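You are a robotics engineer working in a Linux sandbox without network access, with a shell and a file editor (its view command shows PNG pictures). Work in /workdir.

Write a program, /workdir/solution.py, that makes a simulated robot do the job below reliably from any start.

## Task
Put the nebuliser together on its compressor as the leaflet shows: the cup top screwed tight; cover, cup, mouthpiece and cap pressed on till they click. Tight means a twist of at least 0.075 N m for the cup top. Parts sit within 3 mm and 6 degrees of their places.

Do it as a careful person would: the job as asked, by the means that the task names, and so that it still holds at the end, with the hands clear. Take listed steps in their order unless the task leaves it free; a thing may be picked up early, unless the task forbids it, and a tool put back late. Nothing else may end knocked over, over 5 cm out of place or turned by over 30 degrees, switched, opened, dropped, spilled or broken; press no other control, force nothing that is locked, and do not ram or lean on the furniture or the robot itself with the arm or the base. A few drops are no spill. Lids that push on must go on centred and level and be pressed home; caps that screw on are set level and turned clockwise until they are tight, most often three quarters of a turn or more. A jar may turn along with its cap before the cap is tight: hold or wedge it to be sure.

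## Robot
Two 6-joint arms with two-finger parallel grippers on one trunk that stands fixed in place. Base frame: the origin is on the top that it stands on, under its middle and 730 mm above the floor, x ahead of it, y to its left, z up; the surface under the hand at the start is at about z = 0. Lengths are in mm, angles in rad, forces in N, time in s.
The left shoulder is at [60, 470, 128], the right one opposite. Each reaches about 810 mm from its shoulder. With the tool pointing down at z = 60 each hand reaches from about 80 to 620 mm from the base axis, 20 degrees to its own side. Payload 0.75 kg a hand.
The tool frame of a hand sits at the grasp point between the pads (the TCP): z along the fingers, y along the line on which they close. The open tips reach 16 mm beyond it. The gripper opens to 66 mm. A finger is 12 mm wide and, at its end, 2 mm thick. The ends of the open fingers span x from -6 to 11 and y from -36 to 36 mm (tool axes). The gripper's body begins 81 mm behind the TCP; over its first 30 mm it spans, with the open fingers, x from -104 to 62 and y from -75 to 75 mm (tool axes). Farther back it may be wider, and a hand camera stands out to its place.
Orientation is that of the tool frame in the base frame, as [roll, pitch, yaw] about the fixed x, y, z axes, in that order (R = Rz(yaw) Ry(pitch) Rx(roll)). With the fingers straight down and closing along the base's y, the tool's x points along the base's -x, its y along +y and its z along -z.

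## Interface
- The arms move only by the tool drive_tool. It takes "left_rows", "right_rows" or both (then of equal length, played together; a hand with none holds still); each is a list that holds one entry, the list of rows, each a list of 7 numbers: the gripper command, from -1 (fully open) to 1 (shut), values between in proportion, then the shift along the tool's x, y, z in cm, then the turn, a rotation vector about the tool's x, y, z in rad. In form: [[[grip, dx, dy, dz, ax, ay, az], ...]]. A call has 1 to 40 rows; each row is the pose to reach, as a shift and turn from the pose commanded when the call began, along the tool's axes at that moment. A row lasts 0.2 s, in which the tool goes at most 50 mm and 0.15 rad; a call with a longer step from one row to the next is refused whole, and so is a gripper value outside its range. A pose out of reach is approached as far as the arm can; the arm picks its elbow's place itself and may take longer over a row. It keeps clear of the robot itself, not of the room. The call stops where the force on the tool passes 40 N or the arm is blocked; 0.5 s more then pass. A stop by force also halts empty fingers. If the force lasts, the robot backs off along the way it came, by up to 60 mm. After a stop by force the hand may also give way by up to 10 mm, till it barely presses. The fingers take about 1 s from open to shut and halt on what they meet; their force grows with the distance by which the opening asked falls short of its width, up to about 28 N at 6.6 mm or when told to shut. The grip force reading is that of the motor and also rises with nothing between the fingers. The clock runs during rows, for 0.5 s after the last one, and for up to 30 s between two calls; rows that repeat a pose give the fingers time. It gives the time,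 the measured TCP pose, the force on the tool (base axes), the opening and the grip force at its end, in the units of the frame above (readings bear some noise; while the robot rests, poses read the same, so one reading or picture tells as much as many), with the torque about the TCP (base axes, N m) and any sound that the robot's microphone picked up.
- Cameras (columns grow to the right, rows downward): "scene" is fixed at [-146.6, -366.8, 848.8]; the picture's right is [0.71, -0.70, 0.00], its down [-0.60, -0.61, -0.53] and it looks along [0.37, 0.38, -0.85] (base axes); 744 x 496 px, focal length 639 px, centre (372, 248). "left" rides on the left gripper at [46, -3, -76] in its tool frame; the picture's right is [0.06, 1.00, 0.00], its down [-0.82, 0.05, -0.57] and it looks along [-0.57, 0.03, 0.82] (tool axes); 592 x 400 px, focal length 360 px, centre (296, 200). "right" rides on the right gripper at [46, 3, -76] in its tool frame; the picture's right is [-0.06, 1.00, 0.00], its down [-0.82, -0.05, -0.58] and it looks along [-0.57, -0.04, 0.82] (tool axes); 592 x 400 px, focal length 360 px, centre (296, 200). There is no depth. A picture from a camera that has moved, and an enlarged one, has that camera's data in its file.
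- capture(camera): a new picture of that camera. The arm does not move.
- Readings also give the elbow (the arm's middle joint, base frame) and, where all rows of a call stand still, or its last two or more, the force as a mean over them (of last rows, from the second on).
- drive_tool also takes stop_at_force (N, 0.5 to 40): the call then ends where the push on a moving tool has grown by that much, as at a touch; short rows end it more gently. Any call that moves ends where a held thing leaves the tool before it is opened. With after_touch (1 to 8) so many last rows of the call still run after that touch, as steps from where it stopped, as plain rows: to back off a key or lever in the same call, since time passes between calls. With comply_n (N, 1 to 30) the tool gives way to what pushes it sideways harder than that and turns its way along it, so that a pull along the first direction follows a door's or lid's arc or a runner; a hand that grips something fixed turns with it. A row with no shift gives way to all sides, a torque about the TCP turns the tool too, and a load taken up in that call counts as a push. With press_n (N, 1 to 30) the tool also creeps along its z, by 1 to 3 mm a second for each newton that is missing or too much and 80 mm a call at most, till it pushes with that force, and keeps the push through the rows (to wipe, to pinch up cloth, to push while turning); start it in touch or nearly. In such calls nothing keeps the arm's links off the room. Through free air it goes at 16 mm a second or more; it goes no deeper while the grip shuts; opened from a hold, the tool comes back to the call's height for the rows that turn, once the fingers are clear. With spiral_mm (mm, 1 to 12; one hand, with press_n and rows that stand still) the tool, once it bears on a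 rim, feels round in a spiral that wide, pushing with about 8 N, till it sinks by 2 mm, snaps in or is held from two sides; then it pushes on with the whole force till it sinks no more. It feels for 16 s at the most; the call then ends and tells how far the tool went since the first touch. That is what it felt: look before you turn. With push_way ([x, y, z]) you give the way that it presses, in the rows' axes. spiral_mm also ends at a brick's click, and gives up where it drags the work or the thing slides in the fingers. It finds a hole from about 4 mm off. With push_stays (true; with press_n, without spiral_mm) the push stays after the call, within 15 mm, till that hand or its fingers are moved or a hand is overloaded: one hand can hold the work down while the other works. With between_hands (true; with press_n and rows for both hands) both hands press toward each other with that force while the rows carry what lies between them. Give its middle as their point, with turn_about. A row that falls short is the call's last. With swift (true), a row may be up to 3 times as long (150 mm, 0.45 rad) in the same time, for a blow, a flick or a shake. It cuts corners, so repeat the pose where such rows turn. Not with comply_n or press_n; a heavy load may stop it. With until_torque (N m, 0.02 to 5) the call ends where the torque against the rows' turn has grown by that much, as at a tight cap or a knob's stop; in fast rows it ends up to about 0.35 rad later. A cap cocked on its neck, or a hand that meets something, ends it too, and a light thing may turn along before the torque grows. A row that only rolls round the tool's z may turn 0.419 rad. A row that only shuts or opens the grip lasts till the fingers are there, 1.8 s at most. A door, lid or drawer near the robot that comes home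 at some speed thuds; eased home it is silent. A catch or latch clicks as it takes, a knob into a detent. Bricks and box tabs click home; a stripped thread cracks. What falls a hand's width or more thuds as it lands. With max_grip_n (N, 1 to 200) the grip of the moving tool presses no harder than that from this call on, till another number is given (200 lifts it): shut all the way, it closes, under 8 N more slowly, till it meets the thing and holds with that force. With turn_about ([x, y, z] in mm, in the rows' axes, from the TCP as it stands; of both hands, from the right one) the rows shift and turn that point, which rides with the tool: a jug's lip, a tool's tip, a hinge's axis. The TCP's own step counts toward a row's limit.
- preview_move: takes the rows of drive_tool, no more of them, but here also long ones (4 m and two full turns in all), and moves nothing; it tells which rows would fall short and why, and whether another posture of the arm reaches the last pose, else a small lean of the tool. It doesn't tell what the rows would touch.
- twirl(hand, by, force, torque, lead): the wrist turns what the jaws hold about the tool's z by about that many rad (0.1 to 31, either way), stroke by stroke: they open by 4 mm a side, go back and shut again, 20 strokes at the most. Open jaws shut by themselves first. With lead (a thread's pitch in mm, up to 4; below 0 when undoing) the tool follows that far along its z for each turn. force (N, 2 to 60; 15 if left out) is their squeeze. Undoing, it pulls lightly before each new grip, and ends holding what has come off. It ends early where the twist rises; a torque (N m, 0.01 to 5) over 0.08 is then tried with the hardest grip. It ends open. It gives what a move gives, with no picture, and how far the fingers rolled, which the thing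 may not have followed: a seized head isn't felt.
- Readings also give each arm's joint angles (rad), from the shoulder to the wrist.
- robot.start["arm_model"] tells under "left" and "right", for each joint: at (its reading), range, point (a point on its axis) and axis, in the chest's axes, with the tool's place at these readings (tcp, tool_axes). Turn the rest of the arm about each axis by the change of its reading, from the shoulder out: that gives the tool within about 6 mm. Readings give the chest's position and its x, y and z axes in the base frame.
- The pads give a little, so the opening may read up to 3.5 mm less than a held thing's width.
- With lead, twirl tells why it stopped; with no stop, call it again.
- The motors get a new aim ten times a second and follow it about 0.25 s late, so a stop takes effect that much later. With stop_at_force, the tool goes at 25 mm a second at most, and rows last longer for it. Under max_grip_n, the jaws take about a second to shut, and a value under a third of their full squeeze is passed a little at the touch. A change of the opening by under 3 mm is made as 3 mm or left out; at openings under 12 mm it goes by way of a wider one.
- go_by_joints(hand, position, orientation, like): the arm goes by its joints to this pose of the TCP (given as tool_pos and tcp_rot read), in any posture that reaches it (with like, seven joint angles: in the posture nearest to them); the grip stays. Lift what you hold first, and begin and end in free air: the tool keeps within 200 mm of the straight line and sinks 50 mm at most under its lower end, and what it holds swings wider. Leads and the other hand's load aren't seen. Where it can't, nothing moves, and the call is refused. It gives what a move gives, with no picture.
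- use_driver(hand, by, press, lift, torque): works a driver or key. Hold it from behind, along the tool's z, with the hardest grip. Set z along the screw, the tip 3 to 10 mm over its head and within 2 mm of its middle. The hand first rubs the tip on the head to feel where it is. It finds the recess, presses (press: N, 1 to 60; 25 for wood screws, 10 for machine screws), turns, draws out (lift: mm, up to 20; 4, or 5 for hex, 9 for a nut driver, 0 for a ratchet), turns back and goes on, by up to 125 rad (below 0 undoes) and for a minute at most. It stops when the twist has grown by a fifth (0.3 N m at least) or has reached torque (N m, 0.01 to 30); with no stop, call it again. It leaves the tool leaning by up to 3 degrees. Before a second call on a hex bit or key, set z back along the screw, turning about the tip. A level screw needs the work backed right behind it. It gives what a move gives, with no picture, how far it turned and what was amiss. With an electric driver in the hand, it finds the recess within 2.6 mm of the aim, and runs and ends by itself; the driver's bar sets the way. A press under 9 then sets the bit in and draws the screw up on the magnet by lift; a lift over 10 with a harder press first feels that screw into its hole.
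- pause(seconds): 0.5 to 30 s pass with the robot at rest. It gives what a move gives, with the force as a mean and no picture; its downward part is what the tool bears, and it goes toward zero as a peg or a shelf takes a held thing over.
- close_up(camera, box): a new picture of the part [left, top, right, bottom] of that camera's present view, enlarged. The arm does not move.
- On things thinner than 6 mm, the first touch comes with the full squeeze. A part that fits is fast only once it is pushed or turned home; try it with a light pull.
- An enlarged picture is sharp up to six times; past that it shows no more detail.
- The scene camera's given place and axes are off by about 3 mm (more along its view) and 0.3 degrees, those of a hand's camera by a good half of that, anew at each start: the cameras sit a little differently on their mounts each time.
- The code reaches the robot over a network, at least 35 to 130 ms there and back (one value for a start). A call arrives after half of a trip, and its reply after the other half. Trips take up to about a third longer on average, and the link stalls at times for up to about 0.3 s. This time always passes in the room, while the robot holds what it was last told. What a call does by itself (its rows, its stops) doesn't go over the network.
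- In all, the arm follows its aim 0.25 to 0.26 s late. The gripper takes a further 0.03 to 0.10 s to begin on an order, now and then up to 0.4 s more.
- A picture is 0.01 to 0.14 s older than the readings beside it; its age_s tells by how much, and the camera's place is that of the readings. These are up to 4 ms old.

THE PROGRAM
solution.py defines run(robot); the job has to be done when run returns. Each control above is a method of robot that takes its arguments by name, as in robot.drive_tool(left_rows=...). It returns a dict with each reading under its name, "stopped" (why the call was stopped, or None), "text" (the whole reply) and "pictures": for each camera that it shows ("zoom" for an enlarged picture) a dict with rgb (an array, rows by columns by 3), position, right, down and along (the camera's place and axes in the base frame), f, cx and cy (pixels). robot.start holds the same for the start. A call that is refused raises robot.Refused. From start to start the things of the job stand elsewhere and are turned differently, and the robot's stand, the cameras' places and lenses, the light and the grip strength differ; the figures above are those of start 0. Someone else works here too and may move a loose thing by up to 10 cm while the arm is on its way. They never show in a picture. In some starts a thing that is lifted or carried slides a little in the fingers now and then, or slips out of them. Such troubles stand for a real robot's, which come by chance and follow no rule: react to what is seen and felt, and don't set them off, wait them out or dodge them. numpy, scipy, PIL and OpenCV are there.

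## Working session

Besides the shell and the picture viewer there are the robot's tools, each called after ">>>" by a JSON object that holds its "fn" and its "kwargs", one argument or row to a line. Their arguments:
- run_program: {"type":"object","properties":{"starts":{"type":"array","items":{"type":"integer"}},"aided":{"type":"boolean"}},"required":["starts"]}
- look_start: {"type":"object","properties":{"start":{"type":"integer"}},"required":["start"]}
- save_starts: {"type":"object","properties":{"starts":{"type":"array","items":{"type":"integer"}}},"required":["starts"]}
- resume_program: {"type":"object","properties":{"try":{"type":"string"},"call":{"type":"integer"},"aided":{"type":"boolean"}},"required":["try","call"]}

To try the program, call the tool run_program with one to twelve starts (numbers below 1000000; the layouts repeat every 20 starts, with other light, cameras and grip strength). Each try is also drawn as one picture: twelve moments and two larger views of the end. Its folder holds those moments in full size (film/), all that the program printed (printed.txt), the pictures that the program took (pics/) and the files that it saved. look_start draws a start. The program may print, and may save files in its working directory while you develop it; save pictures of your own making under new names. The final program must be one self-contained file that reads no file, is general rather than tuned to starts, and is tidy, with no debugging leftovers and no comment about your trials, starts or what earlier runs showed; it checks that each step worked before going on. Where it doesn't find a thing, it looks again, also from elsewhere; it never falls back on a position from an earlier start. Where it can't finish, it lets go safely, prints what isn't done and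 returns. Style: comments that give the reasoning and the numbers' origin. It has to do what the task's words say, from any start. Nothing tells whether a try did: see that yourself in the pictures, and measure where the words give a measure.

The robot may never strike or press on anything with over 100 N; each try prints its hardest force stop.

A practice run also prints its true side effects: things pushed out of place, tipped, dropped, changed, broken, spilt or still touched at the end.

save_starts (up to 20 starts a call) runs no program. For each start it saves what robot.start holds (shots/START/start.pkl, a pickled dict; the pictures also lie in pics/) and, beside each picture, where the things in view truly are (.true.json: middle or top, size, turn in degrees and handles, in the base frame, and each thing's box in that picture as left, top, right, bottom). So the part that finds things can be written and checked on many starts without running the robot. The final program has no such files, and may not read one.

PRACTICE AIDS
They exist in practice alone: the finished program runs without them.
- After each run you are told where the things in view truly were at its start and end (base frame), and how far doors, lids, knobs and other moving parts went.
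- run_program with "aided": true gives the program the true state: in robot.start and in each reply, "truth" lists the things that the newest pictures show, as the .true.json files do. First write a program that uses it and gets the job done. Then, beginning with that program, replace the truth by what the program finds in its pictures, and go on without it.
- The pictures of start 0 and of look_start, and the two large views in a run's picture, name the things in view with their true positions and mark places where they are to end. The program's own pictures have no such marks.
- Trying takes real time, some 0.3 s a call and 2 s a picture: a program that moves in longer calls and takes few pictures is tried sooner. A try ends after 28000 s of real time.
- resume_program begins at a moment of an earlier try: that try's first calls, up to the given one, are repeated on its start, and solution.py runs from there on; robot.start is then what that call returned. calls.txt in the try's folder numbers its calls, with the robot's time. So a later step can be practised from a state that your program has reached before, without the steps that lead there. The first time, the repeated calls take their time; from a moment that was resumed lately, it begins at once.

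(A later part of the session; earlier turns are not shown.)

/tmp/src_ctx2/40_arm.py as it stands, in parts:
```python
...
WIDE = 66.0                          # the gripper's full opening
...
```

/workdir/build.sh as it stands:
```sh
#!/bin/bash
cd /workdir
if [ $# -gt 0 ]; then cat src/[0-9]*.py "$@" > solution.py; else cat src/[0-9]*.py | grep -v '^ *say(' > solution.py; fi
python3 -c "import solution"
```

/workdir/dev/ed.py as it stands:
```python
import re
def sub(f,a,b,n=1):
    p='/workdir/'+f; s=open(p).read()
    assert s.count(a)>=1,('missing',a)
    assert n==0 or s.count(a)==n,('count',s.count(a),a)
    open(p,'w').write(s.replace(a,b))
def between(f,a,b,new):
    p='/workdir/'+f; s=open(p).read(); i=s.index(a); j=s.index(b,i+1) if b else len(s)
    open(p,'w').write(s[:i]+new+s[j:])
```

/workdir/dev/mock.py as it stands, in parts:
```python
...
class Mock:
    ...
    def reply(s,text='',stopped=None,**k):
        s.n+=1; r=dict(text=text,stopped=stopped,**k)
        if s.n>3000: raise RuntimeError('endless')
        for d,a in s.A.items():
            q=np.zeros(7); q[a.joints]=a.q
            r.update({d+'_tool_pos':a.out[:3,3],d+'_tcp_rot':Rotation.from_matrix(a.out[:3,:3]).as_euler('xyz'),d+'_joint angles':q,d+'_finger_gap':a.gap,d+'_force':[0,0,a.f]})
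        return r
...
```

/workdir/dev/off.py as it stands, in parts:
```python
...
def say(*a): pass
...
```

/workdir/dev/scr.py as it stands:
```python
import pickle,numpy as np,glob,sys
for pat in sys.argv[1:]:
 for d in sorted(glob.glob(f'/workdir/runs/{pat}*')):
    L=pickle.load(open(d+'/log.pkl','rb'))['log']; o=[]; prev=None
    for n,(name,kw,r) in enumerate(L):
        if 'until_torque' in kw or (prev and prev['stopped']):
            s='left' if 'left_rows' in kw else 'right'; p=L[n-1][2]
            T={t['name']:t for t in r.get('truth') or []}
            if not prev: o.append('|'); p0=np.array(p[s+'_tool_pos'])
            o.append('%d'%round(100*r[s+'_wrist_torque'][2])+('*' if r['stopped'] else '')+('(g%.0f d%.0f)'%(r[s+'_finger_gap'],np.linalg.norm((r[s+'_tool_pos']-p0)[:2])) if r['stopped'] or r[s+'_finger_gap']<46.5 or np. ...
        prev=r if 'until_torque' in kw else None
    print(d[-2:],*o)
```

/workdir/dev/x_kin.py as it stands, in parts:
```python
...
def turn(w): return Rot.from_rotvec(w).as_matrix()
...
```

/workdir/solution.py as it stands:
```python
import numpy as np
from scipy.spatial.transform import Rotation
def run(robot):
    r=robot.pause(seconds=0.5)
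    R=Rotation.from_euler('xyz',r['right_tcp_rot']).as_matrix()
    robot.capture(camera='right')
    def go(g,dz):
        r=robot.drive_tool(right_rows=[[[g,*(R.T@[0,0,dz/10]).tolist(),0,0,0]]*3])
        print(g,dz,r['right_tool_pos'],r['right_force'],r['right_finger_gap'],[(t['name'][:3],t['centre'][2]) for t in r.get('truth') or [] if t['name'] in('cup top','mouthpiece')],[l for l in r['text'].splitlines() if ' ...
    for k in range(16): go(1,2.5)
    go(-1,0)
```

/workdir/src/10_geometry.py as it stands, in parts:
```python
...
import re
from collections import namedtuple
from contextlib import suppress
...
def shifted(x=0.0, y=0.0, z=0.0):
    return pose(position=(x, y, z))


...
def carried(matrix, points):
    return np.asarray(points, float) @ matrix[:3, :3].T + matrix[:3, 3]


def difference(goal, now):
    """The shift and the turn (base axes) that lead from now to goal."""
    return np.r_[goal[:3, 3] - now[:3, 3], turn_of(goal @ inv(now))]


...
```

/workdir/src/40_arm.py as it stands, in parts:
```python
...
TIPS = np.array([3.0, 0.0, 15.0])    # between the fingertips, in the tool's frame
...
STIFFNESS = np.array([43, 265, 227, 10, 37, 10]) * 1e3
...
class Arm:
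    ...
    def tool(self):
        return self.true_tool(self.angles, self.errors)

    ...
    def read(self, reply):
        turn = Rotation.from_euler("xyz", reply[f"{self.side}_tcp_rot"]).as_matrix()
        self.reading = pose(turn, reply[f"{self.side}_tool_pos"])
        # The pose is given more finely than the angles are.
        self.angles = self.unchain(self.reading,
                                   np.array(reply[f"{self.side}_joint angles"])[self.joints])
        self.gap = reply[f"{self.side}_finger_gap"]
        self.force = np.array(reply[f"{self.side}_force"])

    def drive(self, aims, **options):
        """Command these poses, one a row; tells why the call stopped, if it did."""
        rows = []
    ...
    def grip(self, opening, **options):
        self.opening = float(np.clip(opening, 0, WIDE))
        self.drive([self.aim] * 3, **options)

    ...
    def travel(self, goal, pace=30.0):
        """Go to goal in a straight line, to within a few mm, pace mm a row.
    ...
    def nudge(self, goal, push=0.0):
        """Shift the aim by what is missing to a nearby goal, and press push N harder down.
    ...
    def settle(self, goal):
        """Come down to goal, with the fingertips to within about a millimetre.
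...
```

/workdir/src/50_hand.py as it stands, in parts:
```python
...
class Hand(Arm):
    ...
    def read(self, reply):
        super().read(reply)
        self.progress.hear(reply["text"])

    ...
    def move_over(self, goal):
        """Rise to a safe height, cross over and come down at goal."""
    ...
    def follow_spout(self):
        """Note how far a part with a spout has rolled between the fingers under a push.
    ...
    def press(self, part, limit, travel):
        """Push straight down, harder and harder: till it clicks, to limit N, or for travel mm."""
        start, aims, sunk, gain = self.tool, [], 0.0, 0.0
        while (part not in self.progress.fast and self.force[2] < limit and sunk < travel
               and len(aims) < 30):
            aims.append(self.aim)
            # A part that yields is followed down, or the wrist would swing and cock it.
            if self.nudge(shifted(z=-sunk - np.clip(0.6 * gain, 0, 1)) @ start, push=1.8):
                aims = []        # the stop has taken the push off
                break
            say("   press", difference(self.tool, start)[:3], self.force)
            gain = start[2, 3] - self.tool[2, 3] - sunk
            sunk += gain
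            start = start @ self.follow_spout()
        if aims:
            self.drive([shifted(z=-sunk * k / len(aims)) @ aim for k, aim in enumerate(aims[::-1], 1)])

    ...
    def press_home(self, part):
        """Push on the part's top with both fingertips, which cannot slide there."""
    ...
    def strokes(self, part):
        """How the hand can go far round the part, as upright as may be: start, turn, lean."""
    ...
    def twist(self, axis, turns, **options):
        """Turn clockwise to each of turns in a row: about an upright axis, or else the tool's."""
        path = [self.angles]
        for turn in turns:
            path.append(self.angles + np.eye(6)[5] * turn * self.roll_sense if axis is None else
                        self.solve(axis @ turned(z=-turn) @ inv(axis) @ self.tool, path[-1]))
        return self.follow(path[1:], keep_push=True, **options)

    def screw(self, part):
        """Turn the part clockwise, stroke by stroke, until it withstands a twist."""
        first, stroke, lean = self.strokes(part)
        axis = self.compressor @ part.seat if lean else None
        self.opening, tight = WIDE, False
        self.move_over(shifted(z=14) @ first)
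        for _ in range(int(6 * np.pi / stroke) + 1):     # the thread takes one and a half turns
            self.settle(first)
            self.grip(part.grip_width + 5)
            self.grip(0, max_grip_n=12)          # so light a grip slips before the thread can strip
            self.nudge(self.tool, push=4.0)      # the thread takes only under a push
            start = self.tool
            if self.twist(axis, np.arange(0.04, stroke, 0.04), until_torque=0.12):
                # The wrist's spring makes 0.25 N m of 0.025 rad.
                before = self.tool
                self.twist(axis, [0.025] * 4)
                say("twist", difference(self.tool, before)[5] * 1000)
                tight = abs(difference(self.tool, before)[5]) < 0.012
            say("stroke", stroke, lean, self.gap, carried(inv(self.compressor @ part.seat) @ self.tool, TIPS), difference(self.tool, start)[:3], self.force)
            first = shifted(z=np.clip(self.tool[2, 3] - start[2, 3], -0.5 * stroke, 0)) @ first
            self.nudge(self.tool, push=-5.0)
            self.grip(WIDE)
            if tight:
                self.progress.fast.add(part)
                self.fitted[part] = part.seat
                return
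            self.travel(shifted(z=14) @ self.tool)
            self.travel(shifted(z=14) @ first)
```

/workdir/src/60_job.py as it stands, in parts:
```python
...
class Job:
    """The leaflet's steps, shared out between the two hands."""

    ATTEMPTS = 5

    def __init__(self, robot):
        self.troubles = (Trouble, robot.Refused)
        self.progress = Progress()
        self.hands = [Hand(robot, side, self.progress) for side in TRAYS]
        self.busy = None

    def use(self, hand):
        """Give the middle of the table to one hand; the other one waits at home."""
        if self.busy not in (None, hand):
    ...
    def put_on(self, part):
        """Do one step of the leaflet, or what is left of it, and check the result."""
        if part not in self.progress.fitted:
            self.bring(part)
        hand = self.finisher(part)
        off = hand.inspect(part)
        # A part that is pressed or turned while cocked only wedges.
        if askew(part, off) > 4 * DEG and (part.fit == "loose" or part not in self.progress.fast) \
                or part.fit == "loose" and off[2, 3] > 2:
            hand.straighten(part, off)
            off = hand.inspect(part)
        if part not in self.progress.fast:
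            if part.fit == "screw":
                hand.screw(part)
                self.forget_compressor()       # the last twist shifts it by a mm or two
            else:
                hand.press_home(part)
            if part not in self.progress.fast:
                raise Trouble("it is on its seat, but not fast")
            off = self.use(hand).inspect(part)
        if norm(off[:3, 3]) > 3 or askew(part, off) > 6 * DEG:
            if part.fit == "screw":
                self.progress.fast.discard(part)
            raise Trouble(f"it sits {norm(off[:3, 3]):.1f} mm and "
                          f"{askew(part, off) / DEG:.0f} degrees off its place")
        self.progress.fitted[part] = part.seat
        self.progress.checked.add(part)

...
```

```bash
cd /workdir && for s in 56 59; do echo == $s; awk '/plan cup [-0-9]/{p=1} /DONE cup$/{p=0} p' runs/026_start$s/say.txt | grep -v "step\|spot" | cut -c1-110 | sed 's/  */ /g'; done
```

```text
== 56
[98] plan cup -48.69 -63.82 20.0
[106] at grasp 0.7 [ 0.49 -0.71 -0.11]
[108] gap 39.8
[113] track 1.0 1.0 0.18 0.73 73
[116] hold 0.77 [ 0.59 -0.07 0.01 -0.56 -0.07 0.09] grip point [ 1.94 0.31 14.64] 39.8
[130] lowered 0.8
[131] press [-0.11 0.29 -0.08] [-0.2 1.2 7.5]
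[132] press [-0.19 0.4 -0.19] [ 1. -3.1 8.6]
[133] press [-0.21 0.29 -0.17] [-4.5 7. 7.5]
[134] press [-0.21 0.29 -0.17] [ 5.7 -11.6 17.5]
[135] press [-0.21 0.1 -0.29] [ 2.2 -2.7 14.9]
[136] press [-0.21 0.11 -0.3 ] [ 2.7 -5.2 18.2]
[137] end [ 0.2 -0.17 0.71] False
[147] cal 0.88 [0.14 0.12]
[149] cal 0.93 [0.27 0.9 0.66]
[151] cal 0.87 [0.35 0.82 0.72 0.44]
[153] cal 0.91 [0.73 0.74 0.91 0.68 1.38]
[155] cal 0.92 [1. 0.58 1.31 0.98 1.15 2.07]
[157] cal 0.92 [0.96 0.44 1.21 1.07 1.07 2.13 0.88]
[157] errors [ 0.01 -0.07 -0.4 -2.38 1.48 -1.19 0.18 0.2 -0.06] [ 0.33 -0.36 0.77] [308.3 -28.84 0. 
[159] track 0.98 0.97 0.28 0.09 251
[160] inspect cup 0.84 [0.14 1.57 0.26] [1.29 0.19 2.31]
[169] press [-0.61 -0.98 -0.12] [ 6.2 11.4 9.2]
[170] press [-1.19 -2.19 0.25] [-1.3 -2. 3.5]
[171] press [-0.79 -1.48 -0.17] [-5.7 -7.1 5.3]
[172] press [ 1.54 -0.19 -0.5 ] [ 2.1 4.5 13.4]
[173] press [ 1.47 -0.47 -0.74] [ 4.2 6.7 15.7]
[174] press [ 1.37 -0.98 -0.81] [-2.7 -4.3 10.1]
[175] press [ 1.37 -0.98 -0.82] [ 2.5 4.4 16.7]
[176] press [ 1.37 -0.88 -0.92] [ 1.5 1.8 18.1]
[177] press [ 1.27 -0.98 -0.92] [ 0.1 -0.4 18.8]
[178] press [ 1.14 -1.39 -0.87] [ 1.8 2.3 23.1]
[179] press [ 1.05 -1.39 -0.85] [ 3.8 3.6 24.4]
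[180] press [ 0.95 -1.79 -1.24] [ 0.8 -2.4 23.5]
[181] press [ 0.96 -1.69 -1.32] [ 2.9 0.9 25.6]
[182] press [ 0.86 -1.78 -1.32] [-2.9 -8.1 23.8]
[183] press [ 0.96 -1.69 -1.42] [ 1.6 -4.2 30.1]
[184] press [ 1.17 -0.88 -1.43] [ 3.1 -2.6 33.5]
[185] !! drive_tool ['stopped in row 1 (right hand): the force on the tool passed its limit at 40 N (the re
[186] PRINT With the cup: it is on its seat, but not fast
[190] track 0.98 0.97 0.2 0.07 248
[191] inspect cup 0.85 [-0.13 1.21 0.3 ] [ 1.23 -0.06 0.25]
[199] press [-0.31 -0.5 -0.02] [-0.3 1. 11.7]
[200] press [-0.31 -0.39 -0.21] [-2.4 -3.6 11.8]
[201] press [-0.31 -0.9 -0.11] [ 1.5 2. 15.9]
[202] press [-0.38 -0.59 -0.37] [-1.7 -1.6 14.9]
[203] press [-1.58 0.73 -1.31] [ 2.1 5. 21.1]
[204] !! drive_tool ['heard: snap']
[204] press [-0.32 -0.69 -1.02] [-3. -2.5 18.8]
[208] track 0.97 0.93 0.4 0.22 251
[209] inspect cup 0.86 [-0.07 1.53 -1.07] [ 1.25 0.01 -1.94]
== 59
[131] plan cup -45.47 -65.34 28.0
[140] at grasp 0.81 [-0.63 0.42 0.23]
[148] gap 40.1
[153] track 0.92 0.92 0.37 0.9 223
[156] hold 0.78 [ 0.53 -0.87 -0.57 -0.92 -0.88 -0.33] grip point [ 3.45 -0.04 17.18] 40.1
[164] lowered 11.65
[168] track 0.87 0.9 0.21 0.63 223
[171] hold 0.79 [-0.03 -0.06 -0.02 -0.04 0.01 -0.36] grip point [ 3.44 -0.08 17.21] 40.1
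[182] lowered 9.3
[183] press [-1.06 2.32 -5.92] [ 1.4 -1.7 -4.5]
[184] press [-0.97 2.34 -7.23] [ 3.3 -4.9 0.8]
[185] press [-0.57 1.07 -9.47] [ 5.6 -11. 6.3]
[186] press [-0.32 0.09 -9.74] [ 0.2 -0.4 2.8]
[187] press [-0.11 0.21 -9.75] [ 4.6 -9.9 8.2]
[188] press [-0.34 0.18 -9.92] [ 5.2 -11.9 10.9]
[189] press [-0.6 0.79 -9.96] [ 6.5 -13.5 12. ]
[190] press [-0.7 0.78 -9.86] [-1.4 2.8 6.7]
[191] press [-0.64 0.59 -9.92] [ 0.1 -1.5 10. ]
[192] press [ -0.75 0.7 -10.11] [ 4.3 -7.5 16.4]
[193] end [0.85 1.57 1.83] False
[201] track 0.88 0.88 0.81 0.72 329
[202] inspect cup 0.84 [0.21 0.79 0.12] [ 0.91 -0.31 2.04]
[211] press [-0.4 0.21 -0.21] [ 3.2 6.6 15.4]
[212] press [-0.48 0.11 -0.19] [ 0. 1.5 12.5]
[213] press [-0.48 0.21 -0.19] [ 3.2 8.5 18.8]
[214] press [-0.31 0.01 -0.33] [ 0.2 4.3 16.5]
[215] press [-0.31 0.01 -0.33] [ 0.7 1.7 19.2]
[216] press [-0.41 -0.09 -0.43] [-1. 2.2 20. ]
[217] press [-0.31 0.01 -0.43] [ 4.8 12. 28.8]
[218] press [-0.31 0.01 -0.43] [ 3.5 8.5 27.3]
[219] press [-0.41 0.01 -0.43] [ 2.3 6. 27.2]
[220] press [-0.4 0.01 -0.51] [-1.5 0.6 28.1]
[221] press [-0.4 0.01 -0.51] [-0.9 3.2 31.2]
[222] press [-0.4 -0.09 -0.51] [ 5.1 11.1 36.9]
[224] PRINT With the cup: it is on its seat, but not fast
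[227] track 0.88 0.92 0.91 0.97 266
[228] inspect cup 0.83 [0.92 1.26 0.39] [ 0.89 -0.46 -2.07]
[236] press [-0.31 -0.81 0. ] [ 0.7 0. 11.1]
[237] press [-0.41 -0.91 -0.1 ] [ 4. 5.7 15.9]
[238] press [-0.75 0.11 -0.45] [-2.4 -3.5 14. ]
[239] press [-0.67 0.11 -0.46] [ 2.4 4. 19.2]
[240] press [-2.11 0.4 -1.23] [ 3.1 6.4 22.4]
[241] press [-2.11 0.51 -1.24] [ 1.7 7.5 24.7]
[242] press [-2.1 0.51 -1.23] [ 1.2 6.1 25.7]
[243] !! drive_tool ['heard: snap']
[243] press [-2.26 0.62 -1.18] [-3.2 1.1 21.9]
[247] track 0.88 0.94 0.88 0.96 263
[248] inspect cup 0.79 [ 0.65 1.3 -0.77] [ 0.79 -0.34 1.58]
```

```bash
cd /workdir && grep -h " stroke " runs/026_start54/say.txt | sed 's/  */ /g'; for d in runs/02[356]_*; do echo -n "$(basename $d | cut -c10-):$(grep ' stroke ' $d/say.txt | awk '{print $3"/"$4}' | uniq -c | tr -s ' ' | tr '\n' ' ') "; done; echo; python3 dev/scr.py 026 | cut -c1-220
```

```text
[308] stroke 5.24 0.0 47.5 [-1.04 -0.9 12.16] [-0.3 0.61 -0.01] [-4.3 7.5 -2.5]
[330] stroke 5.24 0.0 24.2 [ -7.84 -15.77 12.1 ] [16.14 1.18 0.4 ] [ 4.4 -8.6 1.7]
[348] stroke 5.24 0.0 30.0 [-5.34 14.16 10.26] [-5.56 -3.94 -0.01] [ 0.9 -2.6 1.8]
[362] stroke 5.24 0.0 41.0 [-2.74 6.61 6.53] [-0.61 -1.31 0.11] [-2.3 2.6 -1.5]
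22: 2 5.24/0.0  26: 4 3.14/0.09  27: 2 5.24/0.0  28: 2 5.24/0.0  29: 2 5.24/0.0  31: 3 4.54/0.09  32: 2 5.24/0.0  33: 2 5.24/0.0  35: 2 5.24/0.0  36: 2 5.24/0.0  37: 2 5.24/0.0  39: 2 5.24/0.0  40: 2 5.24/0.0  41: 2 5.24/0.0  42: 2 5.24/0.0  43: 4 3.14/0.09  44: 2 5.24/0.0  45: 2 5.24/0.0  46: 4 3.14/0.09  47: 2 5.24/0.0  48: 2 5.24/0.0  49: 2 5.24/0.0  50: 2 5.24/0.0  51: 3 4.54/0.09  28: 2 5.24/0.0  46: 4 3.14/0.09  52: 2 5.24/0.0  53: 2 5.24/0.0  54: 4 5.24/0.0  55: 2 5.24/0.0  56: 2 5.24/0.0  57: 2 5.24/0.0  58: 2 5.24/0.0  59: 2 5.24/0.0  60: 2 5.24/0.0  63: 4 3.14/0.09  
28 | 5 6 8 3 1 7 5 | 5 4 8 5 11 -17*(g47 d1) 4
46 | 0 1 9 8 | 3 10 9 8 | 5 12 11 17 | -7*(g48 d0) 11
52 | 5 0 0 5 2 5 2 | 3 2 3 2 6 -2*(g47 d1) 14
53 | 4 4 2 2 0 0 2 | 7 1 1 0 8 0*(g47 d3) 15
54 | 3 5 6 5 6 6 6 | 5 1 5 5 18 19(g41 d14) 3*(g27 d15) 4(g24 d16) | -5*(g32 d6) -4(g30 d7) | -4*(g41 d1) 16(g41 d1)
55 | 7 3 6 5 6 6 5 | 6 5 3 6 11 -11*(g47 d3) 13
56 | 10 2 7 2 6 5 2 | 2 4(g47 d4) 6(g47 d5) 5(g47 d5) 15(g47 d5) -1*(g44 d10) 29(g44 d10)
57 | 3 6 6(g48 d6) 5(g48 d7) 5(g48 d7) 6(g48 d7) 1(g48 d7) | 4 6 9 8(g47 d4) 2 -15*(g47 d3) 5
58 | 4 0 2 6 3 4 -1 | 4 6 5 7 9 -2*(g47 d1) 17
59 | 7 2 1 8(g47 d5) 5(g47 d5) 2(g47 d5) 5(g47 d4) | 6 3 3 5 16 -18*(g47 d1) 1
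60 | 3 -2 3 5 5 3 4 | 7 5 5 5 13 -14*(g48 d4) 4
63 | 2 1 10 9 | -1 5 9(g49 d4) 5(g49 d4) | 5 9 9 19 | -15*(g48 d0) 5
```

```bash
cd /workdir && cat > /tmp/e.py <<'EOF'
exec(open('/workdir/dev/ed.py').read())
sub('src/40_arm.py','''        self.force = np.array(reply[f"{self.side}_force"])
''','''        self.force = np.array(reply[f"{self.side}_force"])
        # Against a clockwise roll; only the last joint's small friction shows in this one.
        self.torque = -turn[:, 2] @ reply[f"{self.side}_wrist_torque"]
''')
between('src/50_hand.py','    def screw(self, part):',None,'''    def wind(self, axis, stroke):
        """Turn what is held by a stroke at most; True if it stops, tight.

        The thread runs at about 0.05 N m and stiffens to 0.2 N m over its last
        25 degrees.  There the hand creeps, or it would be wrenched off at the stop.
        """
        firm, stopped = 0, None
        for _ in range(70):
            if firm == 6 or stroke < 0.05:       # six readings, as each is noisy
                break
            before = self.tool
            if stopped or self.torque > 0.13:
                stopped = self.twist(axis, [(0.27 - self.torque) * 1e3 / STIFFNESS[5]] * 2)
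                firm += self.torque > 0.21
            else:
                firm = 0
                stopped = self.twist(axis, np.arange(0.04, min(stroke, 0.5), 0.04), until_torque=0.1)
            stroke += difference(self.tool, before)[5]
            say("   wind", stroke, self.torque, firm, self.gap)
        return firm == 6

    def screw(self, part):
        """Turn the part clockwise, stroke by stroke, until it withstands a twist."""
        first, stroke, lean = self.strokes(part)
        axis = self.compressor @ part.seat if lean else None
        self.opening = WIDE
        self.move_over(shifted(z=14) @ first)
        for _ in range(int(6 * np.pi / stroke) + 1):     # the thread takes one and a half turns
            self.settle(first)
            self.grip(part.grip_width + 5)
            self.grip(0, max_grip_n=18)          # so light a grip slips before the thread can strip
            self.nudge(self.tool, push=4.0)      # the thread takes only under a push
            start = self.tool
            tight = self.wind(axis, stroke)
            say("stroke", stroke, lean, self.gap, carried(inv(self.compressor @ part.seat) @ self.tool, TIPS), difference(self.tool, start)[:3], self.force)
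            first = shifted(z=np.clip(self.tool[2, 3] - start[2, 3], -0.5 * stroke, 0)) @ first
            self.nudge(self.tool, push=-5.0)
            self.grip(WIDE)
            if tight:
                self.progress.fast.add(part)
                self.fitted[part] = part.seat
                return
            self.travel(shifted(z=14) @ self.tool)
            self.travel(shifted(z=14) @ first)
''')
sub('src/50_hand.py','''            start = start @ self.follow_spout()
''','''            if travel - sunk > 6:        # nearer home, the click could be lost during a picture
                start = start @ self.follow_spout()
''')
sub('src/60_job.py','''    ATTEMPTS = 5
''','''    ATTEMPTS = 7
''')
sub('src/60_job.py','''        self.busy = None

''','''        self.busy = None
        self.presses = Counter()

''')
sub('src/60_job.py','''                hand.press_home(part)
''','''                hand.press_home(part)
                # A click can go unheard: what is down and yields to no full push is home.
                self.presses[part] += off[2, 3] < 1.5
                if self.presses[part] >= 4:
                    self.progress.fast.add(part)
''')
sub('src/10_geometry.py','from collections import namedtuple','from collections import Counter, namedtuple')
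sub('dev/mock.py',"d+'_force':[0,0,a.f]}","d+'_force':[0,0,a.f],d+'_wrist_torque':[0,0,.25 if a.held is CUP_TOP and CUP_TOP in s.done else .04]}")
EOF
python3 /tmp/e.py; ./build.sh dev/debug.py; cat dev/off.py; python3 dev/mock.py "[0,3]"
```

```text
import sys,pickle,glob,time
exec(''.join(open(f).read() for f in sorted(glob.glob('/workdir/src/[0-9]*.py'))))
np.set_printoptions(suppress=True,precision=2,linewidth=200)
def say(*a): pass
PARTS={p.name.replace(' ',''):p for p in LEAFLET_ORDER}
_D={}
def load(run):
    if run not in _D: _D.clear(); _D[run]=pickle.load(open(f'/workdir/runs/{run}/log.pkl','rb'))
    return _D[run]
def mkview(D,v):
    n,cam,scr=v; p=dict(D['pics'][n]); p['rgb']=cv2.imdecode(p['rgb'],1); S=[]
    for sol,a in scr: s=Shape([]); s.solids=[x if isinstance(x,tuple) else (x,np.zeros(3),1e4) for x in sol]; S.append((s,a))
    V=View(p,cam,S); V.picture=p; V.n=n; return V
def getfit(run,n,name=None):
    D=load(run); f=[f for f in D['fits'] if f['views'][-1][0]==n and name in(None,f['name'])][-1]; return mkview(D,f['views'][-1]),f
def overlay(v,shape,at,k=1.5):
    im=cv2.resize(v.picture['rgb'],None,fx=k,fy=k,interpolation=cv2.INTER_CUBIC)
    for p in (v.pixels(carried(at,v.edges(shape,at)[0]))+.5)*k-.5:
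        cv2.circle(im,tuple(np.round(p*8).astype(int)),7,(255,0,0),-1,cv2.LINE_AA,3)
    return im
def save(ims,cols=3):
    ims=list(ims)
    while len(ims)%cols: ims.append(np.zeros_like(ims[0]))
    cv2.imwrite('/workdir/pics/m.png',np.vstack([np.hstack(ims[i:i+cols]) for i in range(0,len(ims),cols)])[:,:,::-1])
layout 0
The nebuliser is put together.
   calls 464 12s
layout 3
The nebuliser is put together.
   calls 487 12s
```

```bash
cd /workdir && cat > /tmp/e.py <<'EOF'
exec(open('/workdir/dev/ed.py').read())
sub('src/50_hand.py','''        firm, stopped = 0, None
        for _ in range(70):
            if firm == 6 or stroke < 0.05:       # six readings, as each is noisy
                break
''','''        firm, stopped, width = 0, None, self.gap
        for _ in range(70):
            if firm == 6 or stroke < 0.05 or self.gap < width - 5:
                break
''')
sub('src/50_hand.py','''        return firm == 6
''','''        return firm == 6         # readings, as each is noisy
''')
EOF
python3 /tmp/e.py; ./build.sh dev/debug.py
```

```text
(no output)
```

>>> {"fn": "run_program", "kwargs": {
  "starts": [54,56,46,61,62,64,65,66,67,68,69,70],
  "aided": true
}}

```text
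start 54: the program ran to its end; ended at 750 s after 538 calls; force stops 0; side effects: none; picture: runs/028_start54/film.png
truly, at the start (base frame, mm): nebuliser compressor middle [304.0, -12.0, 49.0], turned 114.0 degrees; air filter middle [238.0, 166.0, 15.0], turned -88.0 degrees; baffle middle [336.0, 255.0, 29.0], turned -88.0 degrees; filter cover middle [240.0, 250.0, 18.0], turned -88.0 degrees; nebuliser cup middle [336.0, 175.0, 32.0], turned -88.0 degrees; cup top middle [346.0, -227.0, 27.0], turned -87.0 degrees; mouthpiece middle [310.0, -313.0, 29.0], turned -87.0 degrees; valve cap middle [241.0, -223.0, 12.0], turned -83.0 degrees; filter tray middle [289.0, 209.0, 7.0], turned -88.0 degrees; mouthpiece tray middle [300.0, -269.0, 7.0], turned -87.0 degrees; nebuliser leaflet middle [542.0, 20.0, 133.0], turned -95.0 degrees
truly, at the end (base frame, mm): nebuliser compressor middle [304.0, -8.0, 49.0], turned 116.0 degrees; filter cover middle [320.0, -50.0, 94.0], turned -102.0 degrees; nebuliser cup middle [287.0, 28.0, 112.0], turned -103.0 degrees; cup top middle [287.0, 28.0, 151.0], turned 119.0 degrees; mouthpiece middle [306.0, 38.0, 181.0], turned 115.0 degrees; valve cap middle [287.0, 29.0, 204.0], turned -51.0 degrees; mouthpiece tray middle [301.0, -269.0, 7.0], turned -87.0 degrees; filter tray middle [289.0, 209.0, 7.0], turned -88.0 degrees
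[538] The nebuliser is put together.
[538] cpu 77 wall 899

start 56: the program ran to its end; ended at 675 s after 465 calls; force stops 0; side effects: none; picture: runs/028_start56/film.png
truly, at the start (base frame, mm): nebuliser compressor middle [306.0, -23.0, 49.0], turned -54.0 degrees; air filter middle [238.0, 171.0, 15.0], turned -96.0 degrees; baffle middle [346.0, 246.0, 29.0], turned -96.0 degrees; filter cover middle [250.0, 254.0, 18.0], turned -96.0 degrees; nebuliser cup middle [336.0, 167.0, 32.0], turned -96.0 degrees; cup top middle [345.0, -219.0, 27.0], turned -89.0 degrees; mouthpiece middle [307.0, -304.0, 29.0], turned -89.0 degrees; valve cap middle [241.0, -213.0, 12.0], turned -85.0 degrees; nebuliser leaflet middle [550.0, -70.0, 133.0], turned -98.0 degrees; filter tray middle [294.0, 207.0, 7.0], turned -96.0 degrees; mouthpiece tray middle [298.0, -260.0, 7.0], turned -89.0 degrees
truly, at the end (base frame, mm): nebuliser compressor middle [306.0, -25.0, 49.0], turned -56.0 degrees; baffle middle [328.0, -58.0, 134.0], turned -115.0 degrees; filter cover middle [284.0, 15.0, 94.0], turned -111.0 degrees; nebuliser cup middle [328.0, -58.0, 112.0], turned -111.0 degrees; cup top middle [328.0, -58.0, 151.0], turned 104.0 degrees; mouthpiece middle [310.0, -70.0, 181.0], turned -55.0 degrees; valve cap middle [328.0, -58.0, 204.0], turned -85.0 degrees; mouthpiece tray middle [298.0, -260.0, 7.0], turned -89.0 degrees; filter tray middle [293.0, 207.0, 7.0], turned -96.0 degrees; nebuliser leaflet middle [550.0, -70.0, 133.0], turned -98.0 degrees
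[465] The nebuliser is put together.
[465] cpu 67 wall 817

start 46: the program ran to its end; ended at 776 s after 539 calls; force stops 0; side effects: none; picture: runs/028_start46/film.png
truly, at the start (base frame, mm): nebuliser compressor middle [174.0, -75.0, 49.0], turned 170.0 degrees; air filter middle [200.0, 152.0, 15.0], turned -86.0 degrees; baffle middle [295.0, 244.0, 29.0], turned -86.0 degrees; filter cover middle [199.0, 236.0, 18.0], turned -86.0 degrees; nebuliser cup middle [298.0, 164.0, 32.0], turned -86.0 degrees; cup top middle [328.0, -287.0, 27.0], turned -97.0 degrees; mouthpiece middle [278.0, -365.0, 29.0], turned -97.0 degrees; valve cap middle [226.0, -265.0, 12.0], turned -93.0 degrees; nebuliser leaflet middle [496.0, 32.0, 133.0], turned -93.0 degrees; filter tray middle [249.0, 198.0, 7.0], turned -86.0 degrees; mouthpiece tray middle [275.0, -320.0, 7.0], turned -97.0 degrees
truly, at the end (base frame, mm): nebuliser compressor middle [174.0, -75.0, 49.0], turned 170.0 degrees; baffle middle [135.0, -68.0, 134.0], turned -109.0 degrees; filter cover middle [217.0, -87.0, 94.0], turned -101.0 degrees; nebuliser cup middle [135.0, -68.0, 112.0], turned -117.0 degrees; cup top middle [135.0, -68.0, 151.0], turned 157.0 degrees; mouthpiece middle [138.0, -47.0, 182.0], turned 171.0 degrees; valve cap middle [135.0, -68.0, 204.0], turned -63.0 degrees; mouthpiece tray middle [276.0, -320.0, 7.0], turned -97.0 degrees; filter tray middle [249.0, 198.0, 7.0], turned -86.0 degrees; nebuliser leaflet middle [496.0, 32.0, 133.0], turned -93.0 degrees
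[539] The nebuliser is put together.
[539] cpu 97 wall 972

start 61: the program ran to its end; ended at 697 s after 464 calls; force stops 0; side effects: none; picture: runs/028_start61/film.png
truly, at the start (base frame, mm): nebuliser compressor middle [294.0, -89.0, 49.0], turned -180.0 degrees; air filter middle [287.0, 130.0, 15.0], turned -90.0 degrees; baffle middle [387.0, 216.0, 29.0], turned -90.0 degrees; filter cover middle [291.0, 214.0, 18.0], turned -90.0 degrees; nebuliser cup middle [385.0, 136.0, 32.0], turned -90.0 degrees; cup top middle [357.0, -267.0, 27.0], turned -101.0 degrees; mouthpiece middle [301.0, -342.0, 29.0], turned -101.0 degrees; valve cap middle [256.0, -238.0, 12.0], turned -97.0 degrees; filter tray middle [339.0, 172.0, 7.0], turned -90.0 degrees; mouthpiece tray middle [302.0, -297.0, 7.0], turned -101.0 degrees; nebuliser leaflet middle [579.0, -102.0, 133.0], turned -89.0 degrees
truly, at the end (base frame, mm): nebuliser compressor middle [294.0, -89.0, 49.0], turned -180.0 degrees; baffle middle [254.0, -90.0, 134.0], turned -125.0 degrees; filter cover middle [339.0, -94.0, 94.0], turned -77.0 degrees; nebuliser cup middle [254.0, -89.0, 112.0], turned -116.0 degrees; cup top middle [254.0, -89.0, 151.0], turned 107.0 degrees; mouthpiece middle [253.0, -67.0, 181.0], turned -180.0 degrees; valve cap middle [254.0, -89.0, 204.0], turned -83.0 degrees; mouthpiece tray middle [302.0, -297.0, 7.0], turned -101.0 degrees; filter tray middle [338.0, 172.0, 7.0], turned -90.0 degrees; nebuliser leaflet middle [579.0, -102.0, 133.0], turned -89.0 degrees
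[464] The nebuliser is put together.
[464] cpu 81 wall 861

start 62: the program ran to its end; ended at 673 s after 474 calls; force stops 0; side effects: none; picture: runs/028_start62/film.png
truly, at the start (base frame, mm): nebuliser compressor middle [273.0, -58.0, 49.0], turned -64.0 degrees; air filter middle [287.0, 149.0, 15.0], turned -89.0 degrees; baffle middle [385.0, 237.0, 29.0], turned -89.0 degrees; filter cover middle [289.0, 233.0, 18.0], turned -89.0 degrees; nebuliser cup middle [385.0, 157.0, 32.0], turned -89.0 degrees; cup top middle [343.0, -248.0, 27.0], turned -94.0 degrees; mouthpiece middle [297.0, -329.0, 29.0], turned -94.0 degrees; valve cap middle [240.0, -232.0, 12.0], turned -90.0 degrees; filter tray middle [338.0, 192.0, 7.0], turned -89.0 degrees; mouthpiece tray middle [292.0, -284.0, 7.0], turned -94.0 degrees; nebuliser leaflet middle [614.0, -12.0, 133.0], turned -89.0 degrees
truly, at the end (base frame, mm): nebuliser compressor middle [273.0, -58.0, 49.0], turned -64.0 degrees; baffle middle [291.0, -94.0, 134.0], turned -99.0 degrees; filter cover middle [257.0, -15.0, 94.0], turned -112.0 degrees; nebuliser cup middle [290.0, -94.0, 112.0], turned -112.0 degrees; cup top middle [290.0, -94.0, 151.0], turned 133.0 degrees; mouthpiece middle [270.0, -103.0, 181.0], turned -64.0 degrees; valve cap middle [290.0, -94.0, 204.0], turned -83.0 degrees; mouthpiece tray middle [292.0, -285.0, 7.0], turned -94.0 degrees; filter tray middle [337.0, 192.0, 7.0], turned -89.0 degrees
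[474] The nebuliser is put together.
[474] cpu 62 wall 800

start 64: the program ran to its end; ended at 652 s after 442 calls; force stops 0; side effects: none; picture: runs/028_start64/film.png
truly, at the start (base frame, mm): nebuliser compressor middle [185.0, -64.0, 49.0], turned -112.0 degrees; air filter middle [211.0, 172.0, 15.0], turned -95.0 degrees; baffle middle [318.0, 249.0, 29.0], turned -95.0 degrees; filter cover middle [222.0, 255.0, 18.0], turned -95.0 degrees; nebuliser cup middle [309.0, 170.0, 32.0], turned -95.0 degrees; cup top middle [286.0, -250.0, 27.0], turned -90.0 degrees; mouthpiece middle [246.0, -334.0, 29.0], turned -90.0 degrees; valve cap middle [182.0, -242.0, 12.0], turned -86.0 degrees; filter tray middle [266.0, 209.0, 7.0], turned -95.0 degrees; nebuliser leaflet middle [467.0, -146.0, 133.0], turned -92.0 degrees; mouthpiece tray middle [238.0, -290.0, 7.0], turned -90.0 degrees
truly, at the end (base frame, mm): nebuliser compressor middle [185.0, -64.0, 49.0], turned -112.0 degrees; baffle middle [170.0, -101.0, 134.0], turned -108.0 degrees; filter cover middle [207.0, -24.0, 94.0], turned -116.0 degrees; nebuliser cup middle [170.0, -101.0, 112.0], turned -124.0 degrees; cup top middle [170.0, -101.0, 151.0], turned 89.0 degrees; mouthpiece middle [150.0, -93.0, 181.0], turned -113.0 degrees; valve cap middle [170.0, -101.0, 204.0], turned -75.0 degrees; mouthpiece tray middle [238.0, -290.0, 7.0], turned -90.0 degrees; filter tray middle [266.0, 209.0, 7.0], turned -95.0 degrees; nebuliser leaflet middle [467.0, -146.0, 133.0], turned -92.0 degrees
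[442] The nebuliser is put together.
[442] cpu 70 wall 783

start 65: the program ran to its end; ended at 816 s after 546 calls; force stops 0; side effects: none; picture: runs/028_start65/film.png
truly, at the start (base frame, mm): nebuliser compressor middle [182.0, -8.0, 49.0], turned 91.0 degrees; air filter middle [149.0, 166.0, 15.0], turned -96.0 degrees; baffle middle [257.0, 242.0, 29.0], turned -96.0 degrees; filter cover middle [161.0, 249.0, 18.0], turned -96.0 degrees; nebuliser cup middle [247.0, 162.0, 32.0], turned -96.0 degrees; cup top middle [204.0, -216.0, 27.0], turned -106.0 degrees; mouthpiece middle [142.0, -285.0, 29.0], turned -106.0 degrees; valve cap middle [106.0, -178.0, 12.0], turned -102.0 degrees; nebuliser leaflet middle [472.0, 6.0, 133.0], turned -93.0 degrees; filter tray middle [204.0, 203.0, 7.0], turned -96.0 degrees; mouthpiece tray middle [147.0, -241.0, 7.0], turned -106.0 degrees
truly, at the end (base frame, mm): nebuliser compressor middle [184.0, -10.0, 49.0], turned 89.0 degrees; baffle middle [185.0, 30.0, 134.0], turned -124.0 degrees; filter cover middle [178.0, -55.0, 94.0], turned -110.0 degrees; nebuliser cup middle [185.0, 30.0, 112.0], turned -114.0 degrees; cup top middle [185.0, 30.0, 151.0], turned 76.0 degrees; mouthpiece middle [206.0, 30.0, 181.0], turned 89.0 degrees; valve cap middle [185.0, 30.0, 204.0], turned -107.0 degrees; mouthpiece tray middle [148.0, -240.0, 7.0], turned -106.0 degrees; filter tray middle [204.0, 203.0, 7.0], turned -96.0 degrees; nebuliser leaflet middle [472.0, 6.0, 133.0], turned -93.0 degrees
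[385] With the mouthpiece: the compressor is no longer where it was
[546] The nebuliser is put together.
[546] cpu 96 wall 961

start 66: the program ran to its end; ended at 711 s after 481 calls; force stops 0; side effects: none; picture: runs/028_start66/film.png
truly, at the start (base frame, mm): nebuliser compressor middle [174.0, -75.0, 49.0], turned 170.0 degrees; air filter middle [200.0, 152.0, 15.0], turned -86.0 degrees; baffle middle [295.0, 244.0, 29.0], turned -86.0 degrees; filter cover middle [199.0, 236.0, 18.0], turned -86.0 degrees; nebuliser cup middle [298.0, 164.0, 32.0], turned -86.0 degrees; cup top middle [328.0, -287.0, 27.0], turned -97.0 degrees; mouthpiece middle [278.0, -365.0, 29.0], turned -97.0 degrees; valve cap middle [226.0, -265.0, 12.0], turned -93.0 degrees; nebuliser leaflet middle [496.0, 32.0, 133.0], turned -93.0 degrees; filter tray middle [249.0, 198.0, 7.0], turned -86.0 degrees; mouthpiece tray middle [275.0, -320.0, 7.0], turned -97.0 degrees
truly, at the end (base frame, mm): nebuliser compressor middle [174.0, -74.0, 49.0], turned 170.0 degrees; baffle middle [135.0, -67.0, 134.0], turned -125.0 degrees; filter cover middle [217.0, -87.0, 94.0], turned -100.0 degrees; nebuliser cup middle [135.0, -67.0, 112.0], turned -118.0 degrees; cup top middle [135.0, -67.0, 151.0], turned 155.0 degrees; mouthpiece middle [137.0, -46.0, 181.0], turned 174.0 degrees; valve cap middle [134.0, -67.0, 204.0], turned -65.0 degrees; mouthpiece tray middle [276.0, -320.0, 7.0], turned -97.0 degrees; filter tray middle [249.0, 198.0, 7.0], turned -86.0 degrees; nebuliser leaflet middle [496.0, 32.0, 133.0], turned -93.0 degrees
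[481] The nebuliser is put together.
[481] cpu 84 wall 864

start 67: the program ran to its end; ended at 706 s after 471 calls; force stops 0; side effects: none; picture: runs/028_start67/film.png
truly, at the start (base frame, mm): nebuliser compressor middle [320.0, -76.0, 49.0], turned -84.0 degrees; air filter middle [295.0, 170.0, 15.0], turned -85.0 degrees; baffle middle [387.0, 264.0, 29.0], turned -85.0 degrees; filter cover middle [292.0, 254.0, 18.0], turned -85.0 degrees; nebuliser cup middle [392.0, 184.0, 32.0], turned -85.0 degrees; cup top middle [403.0, -294.0, 27.0], turned -98.0 degrees; mouthpiece middle [353.0, -371.0, 29.0], turned -98.0 degrees; valve cap middle [301.0, -271.0, 12.0], turned -93.0 degrees; filter tray middle [343.0, 216.0, 7.0], turned -85.0 degrees; mouthpiece tray middle [350.0, -327.0, 7.0], turned -98.0 degrees; nebuliser leaflet middle [610.0, 33.0, 133.0], turned -83.0 degrees
truly, at the end (base frame, mm): nebuliser compressor middle [319.0, -76.0, 49.0], turned -84.0 degrees; baffle middle [323.0, -116.0, 134.0], turned -89.0 degrees; filter cover middle [320.0, -31.0, 94.0], turned -106.0 degrees; nebuliser cup middle [323.0, -116.0, 112.0], turned -80.0 degrees; cup top middle [323.0, -116.0, 151.0], turned 127.0 degrees; mouthpiece middle [302.0, -118.0, 181.0], turned -84.0 degrees; valve cap middle [323.0, -116.0, 204.0], turned -79.0 degrees; mouthpiece tray middle [350.0, -327.0, 7.0], turned -98.0 degrees; filter tray middle [343.0, 216.0, 7.0], turned -85.0 degrees
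[471] The nebuliser is put together.
[471] cpu 83 wall 818

start 68: the program ran to its end; ended at 917 s after 632 calls; force stops 0; side effects: none; picture: runs/028_start68/film.png
truly, at the start (base frame, mm): nebuliser compressor middle [213.0, -18.0, 49.0], turned -130.0 degrees; air filter middle [249.0, 174.0, 15.0], turned -83.0 degrees; baffle middle [337.0, 272.0, 29.0], turned -83.0 degrees; filter cover middle [242.0, 258.0, 18.0], turned -83.0 degrees; nebuliser cup middle [345.0, 192.0, 32.0], turned -83.0 degrees; cup top middle [351.0, -234.0, 27.0], turned -93.0 degrees; mouthpiece middle [307.0, -316.0, 29.0], turned -93.0 degrees; valve cap middle [247.0, -220.0, 12.0], turned -89.0 degrees; filter tray middle [295.0, 222.0, 7.0], turned -83.0 degrees; nebuliser leaflet middle [545.0, 7.0, 133.0], turned -88.0 degrees; mouthpiece tray middle [301.0, -272.0, 7.0], turned -93.0 degrees
truly, at the end (base frame, mm): nebuliser compressor middle [212.0, -19.0, 49.0], turned -128.0 degrees; baffle middle [187.0, -51.0, 134.0], turned -133.0 degrees; filter cover middle [243.0, 13.0, 94.0], turned -100.0 degrees; nebuliser cup middle [187.0, -50.0, 112.0], turned -100.0 degrees; cup top middle [187.0, -50.0, 151.0], turned 150.0 degrees; mouthpiece middle [169.0, -37.0, 181.0], turned -127.0 degrees; valve cap middle [187.0, -49.0, 204.0], turned -68.0 degrees; mouthpiece tray middle [303.0, -269.0, 7.0], turned -93.0 degrees; filter tray middle [295.0, 222.0, 7.0], turned -83.0 degrees
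[220] With the baffle: the compressor is no longer where it was
[541] With the valve cap: the compressor is no longer where it was
[632] The nebuliser is put together.
[632] cpu 121 wall 1067

start 69: the program ran to its end; ended at 658 s after 456 calls; force stops 0; side effects: none; picture: runs/028_start69/film.png
truly, at the start (base frame, mm): nebuliser compressor middle [205.0, -86.0, 49.0], turned -87.0 degrees; air filter middle [212.0, 164.0, 15.0], turned -90.0 degrees; baffle middle [312.0, 250.0, 29.0], turned -90.0 degrees; filter cover middle [216.0, 248.0, 18.0], turned -90.0 degrees; nebuliser cup middle [310.0, 170.0, 32.0], turned -90.0 degrees; cup top middle [292.0, -250.0, 27.0], turned -88.0 degrees; mouthpiece middle [255.0, -335.0, 29.0], turned -88.0 degrees; valve cap middle [188.0, -245.0, 12.0], turned -84.0 degrees; filter tray middle [264.0, 206.0, 7.0], turned -90.0 degrees; nebuliser leaflet middle [519.0, -18.0, 133.0], turned -94.0 degrees; mouthpiece tray middle [245.0, -291.0, 7.0], turned -88.0 degrees
truly, at the end (base frame, mm): nebuliser compressor middle [205.0, -87.0, 49.0], turned -87.0 degrees; baffle middle [208.0, -127.0, 134.0], turned -94.0 degrees; filter cover middle [208.0, -42.0, 94.0], turned -110.0 degrees; nebuliser cup middle [207.0, -127.0, 112.0], turned -88.0 degrees; cup top middle [207.0, -127.0, 151.0], turned 84.0 degrees; mouthpiece middle [185.0, -128.0, 181.0], turned -87.0 degrees; valve cap middle [207.0, -127.0, 204.0], turned -87.0 degrees; mouthpiece tray middle [245.0, -291.0, 7.0], turned -88.0 degrees; filter tray middle [265.0, 208.0, 7.0], turned -90.0 degrees
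[456] The nebuliser is put together.
[456] cpu 71 wall 798

start 70: the program ran to its end; ended at 775 s after 514 calls; force stops 0; side effects: none; picture: runs/028_start70/film.png
truly, at the start (base frame, mm): nebuliser compressor middle [369.0, -68.0, 49.0], turned -75.0 degrees; air filter middle [310.0, 165.0, 15.0], turned -80.0 degrees; baffle middle [393.0, 268.0, 29.0], turned -80.0 degrees; filter cover middle [299.0, 249.0, 18.0], turned -80.0 degrees; nebuliser cup middle [406.0, 189.0, 32.0], turned -80.0 degrees; cup top middle [389.0, -288.0, 27.0], turned -100.0 degrees; mouthpiece middle [335.0, -363.0, 29.0], turned -100.0 degrees; valve cap middle [288.0, -261.0, 12.0], turned -96.0 degrees; filter tray middle [354.0, 216.0, 7.0], turned -80.0 degrees; mouthpiece tray middle [335.0, -319.0, 7.0], turned -100.0 degrees; nebuliser leaflet middle [603.0, -153.0, 133.0], turned -93.0 degrees
truly, at the end (base frame, mm): nebuliser compressor middle [369.0, -70.0, 49.0], turned -76.0 degrees; baffle middle [379.0, -110.0, 134.0], turned -78.0 degrees; filter cover middle [363.0, -25.0, 94.0], turned -98.0 degrees; nebuliser cup middle [378.0, -109.0, 112.0], turned -74.0 degrees; cup top middle [378.0, -109.0, 151.0], turned 97.0 degrees; mouthpiece middle [357.0, -114.0, 181.0], turned -78.0 degrees; valve cap middle [378.0, -109.0, 204.0], turned -89.0 degrees; mouthpiece tray middle [335.0, -319.0, 7.0], turned -100.0 degrees; filter tray middle [353.0, 217.0, 7.0], turned -79.0 degrees; nebuliser leaflet middle [603.0, -153.0, 133.0], turned -93.0 degrees
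[514] The nebuliser is put together.
[514] cpu 97 wall 939
```

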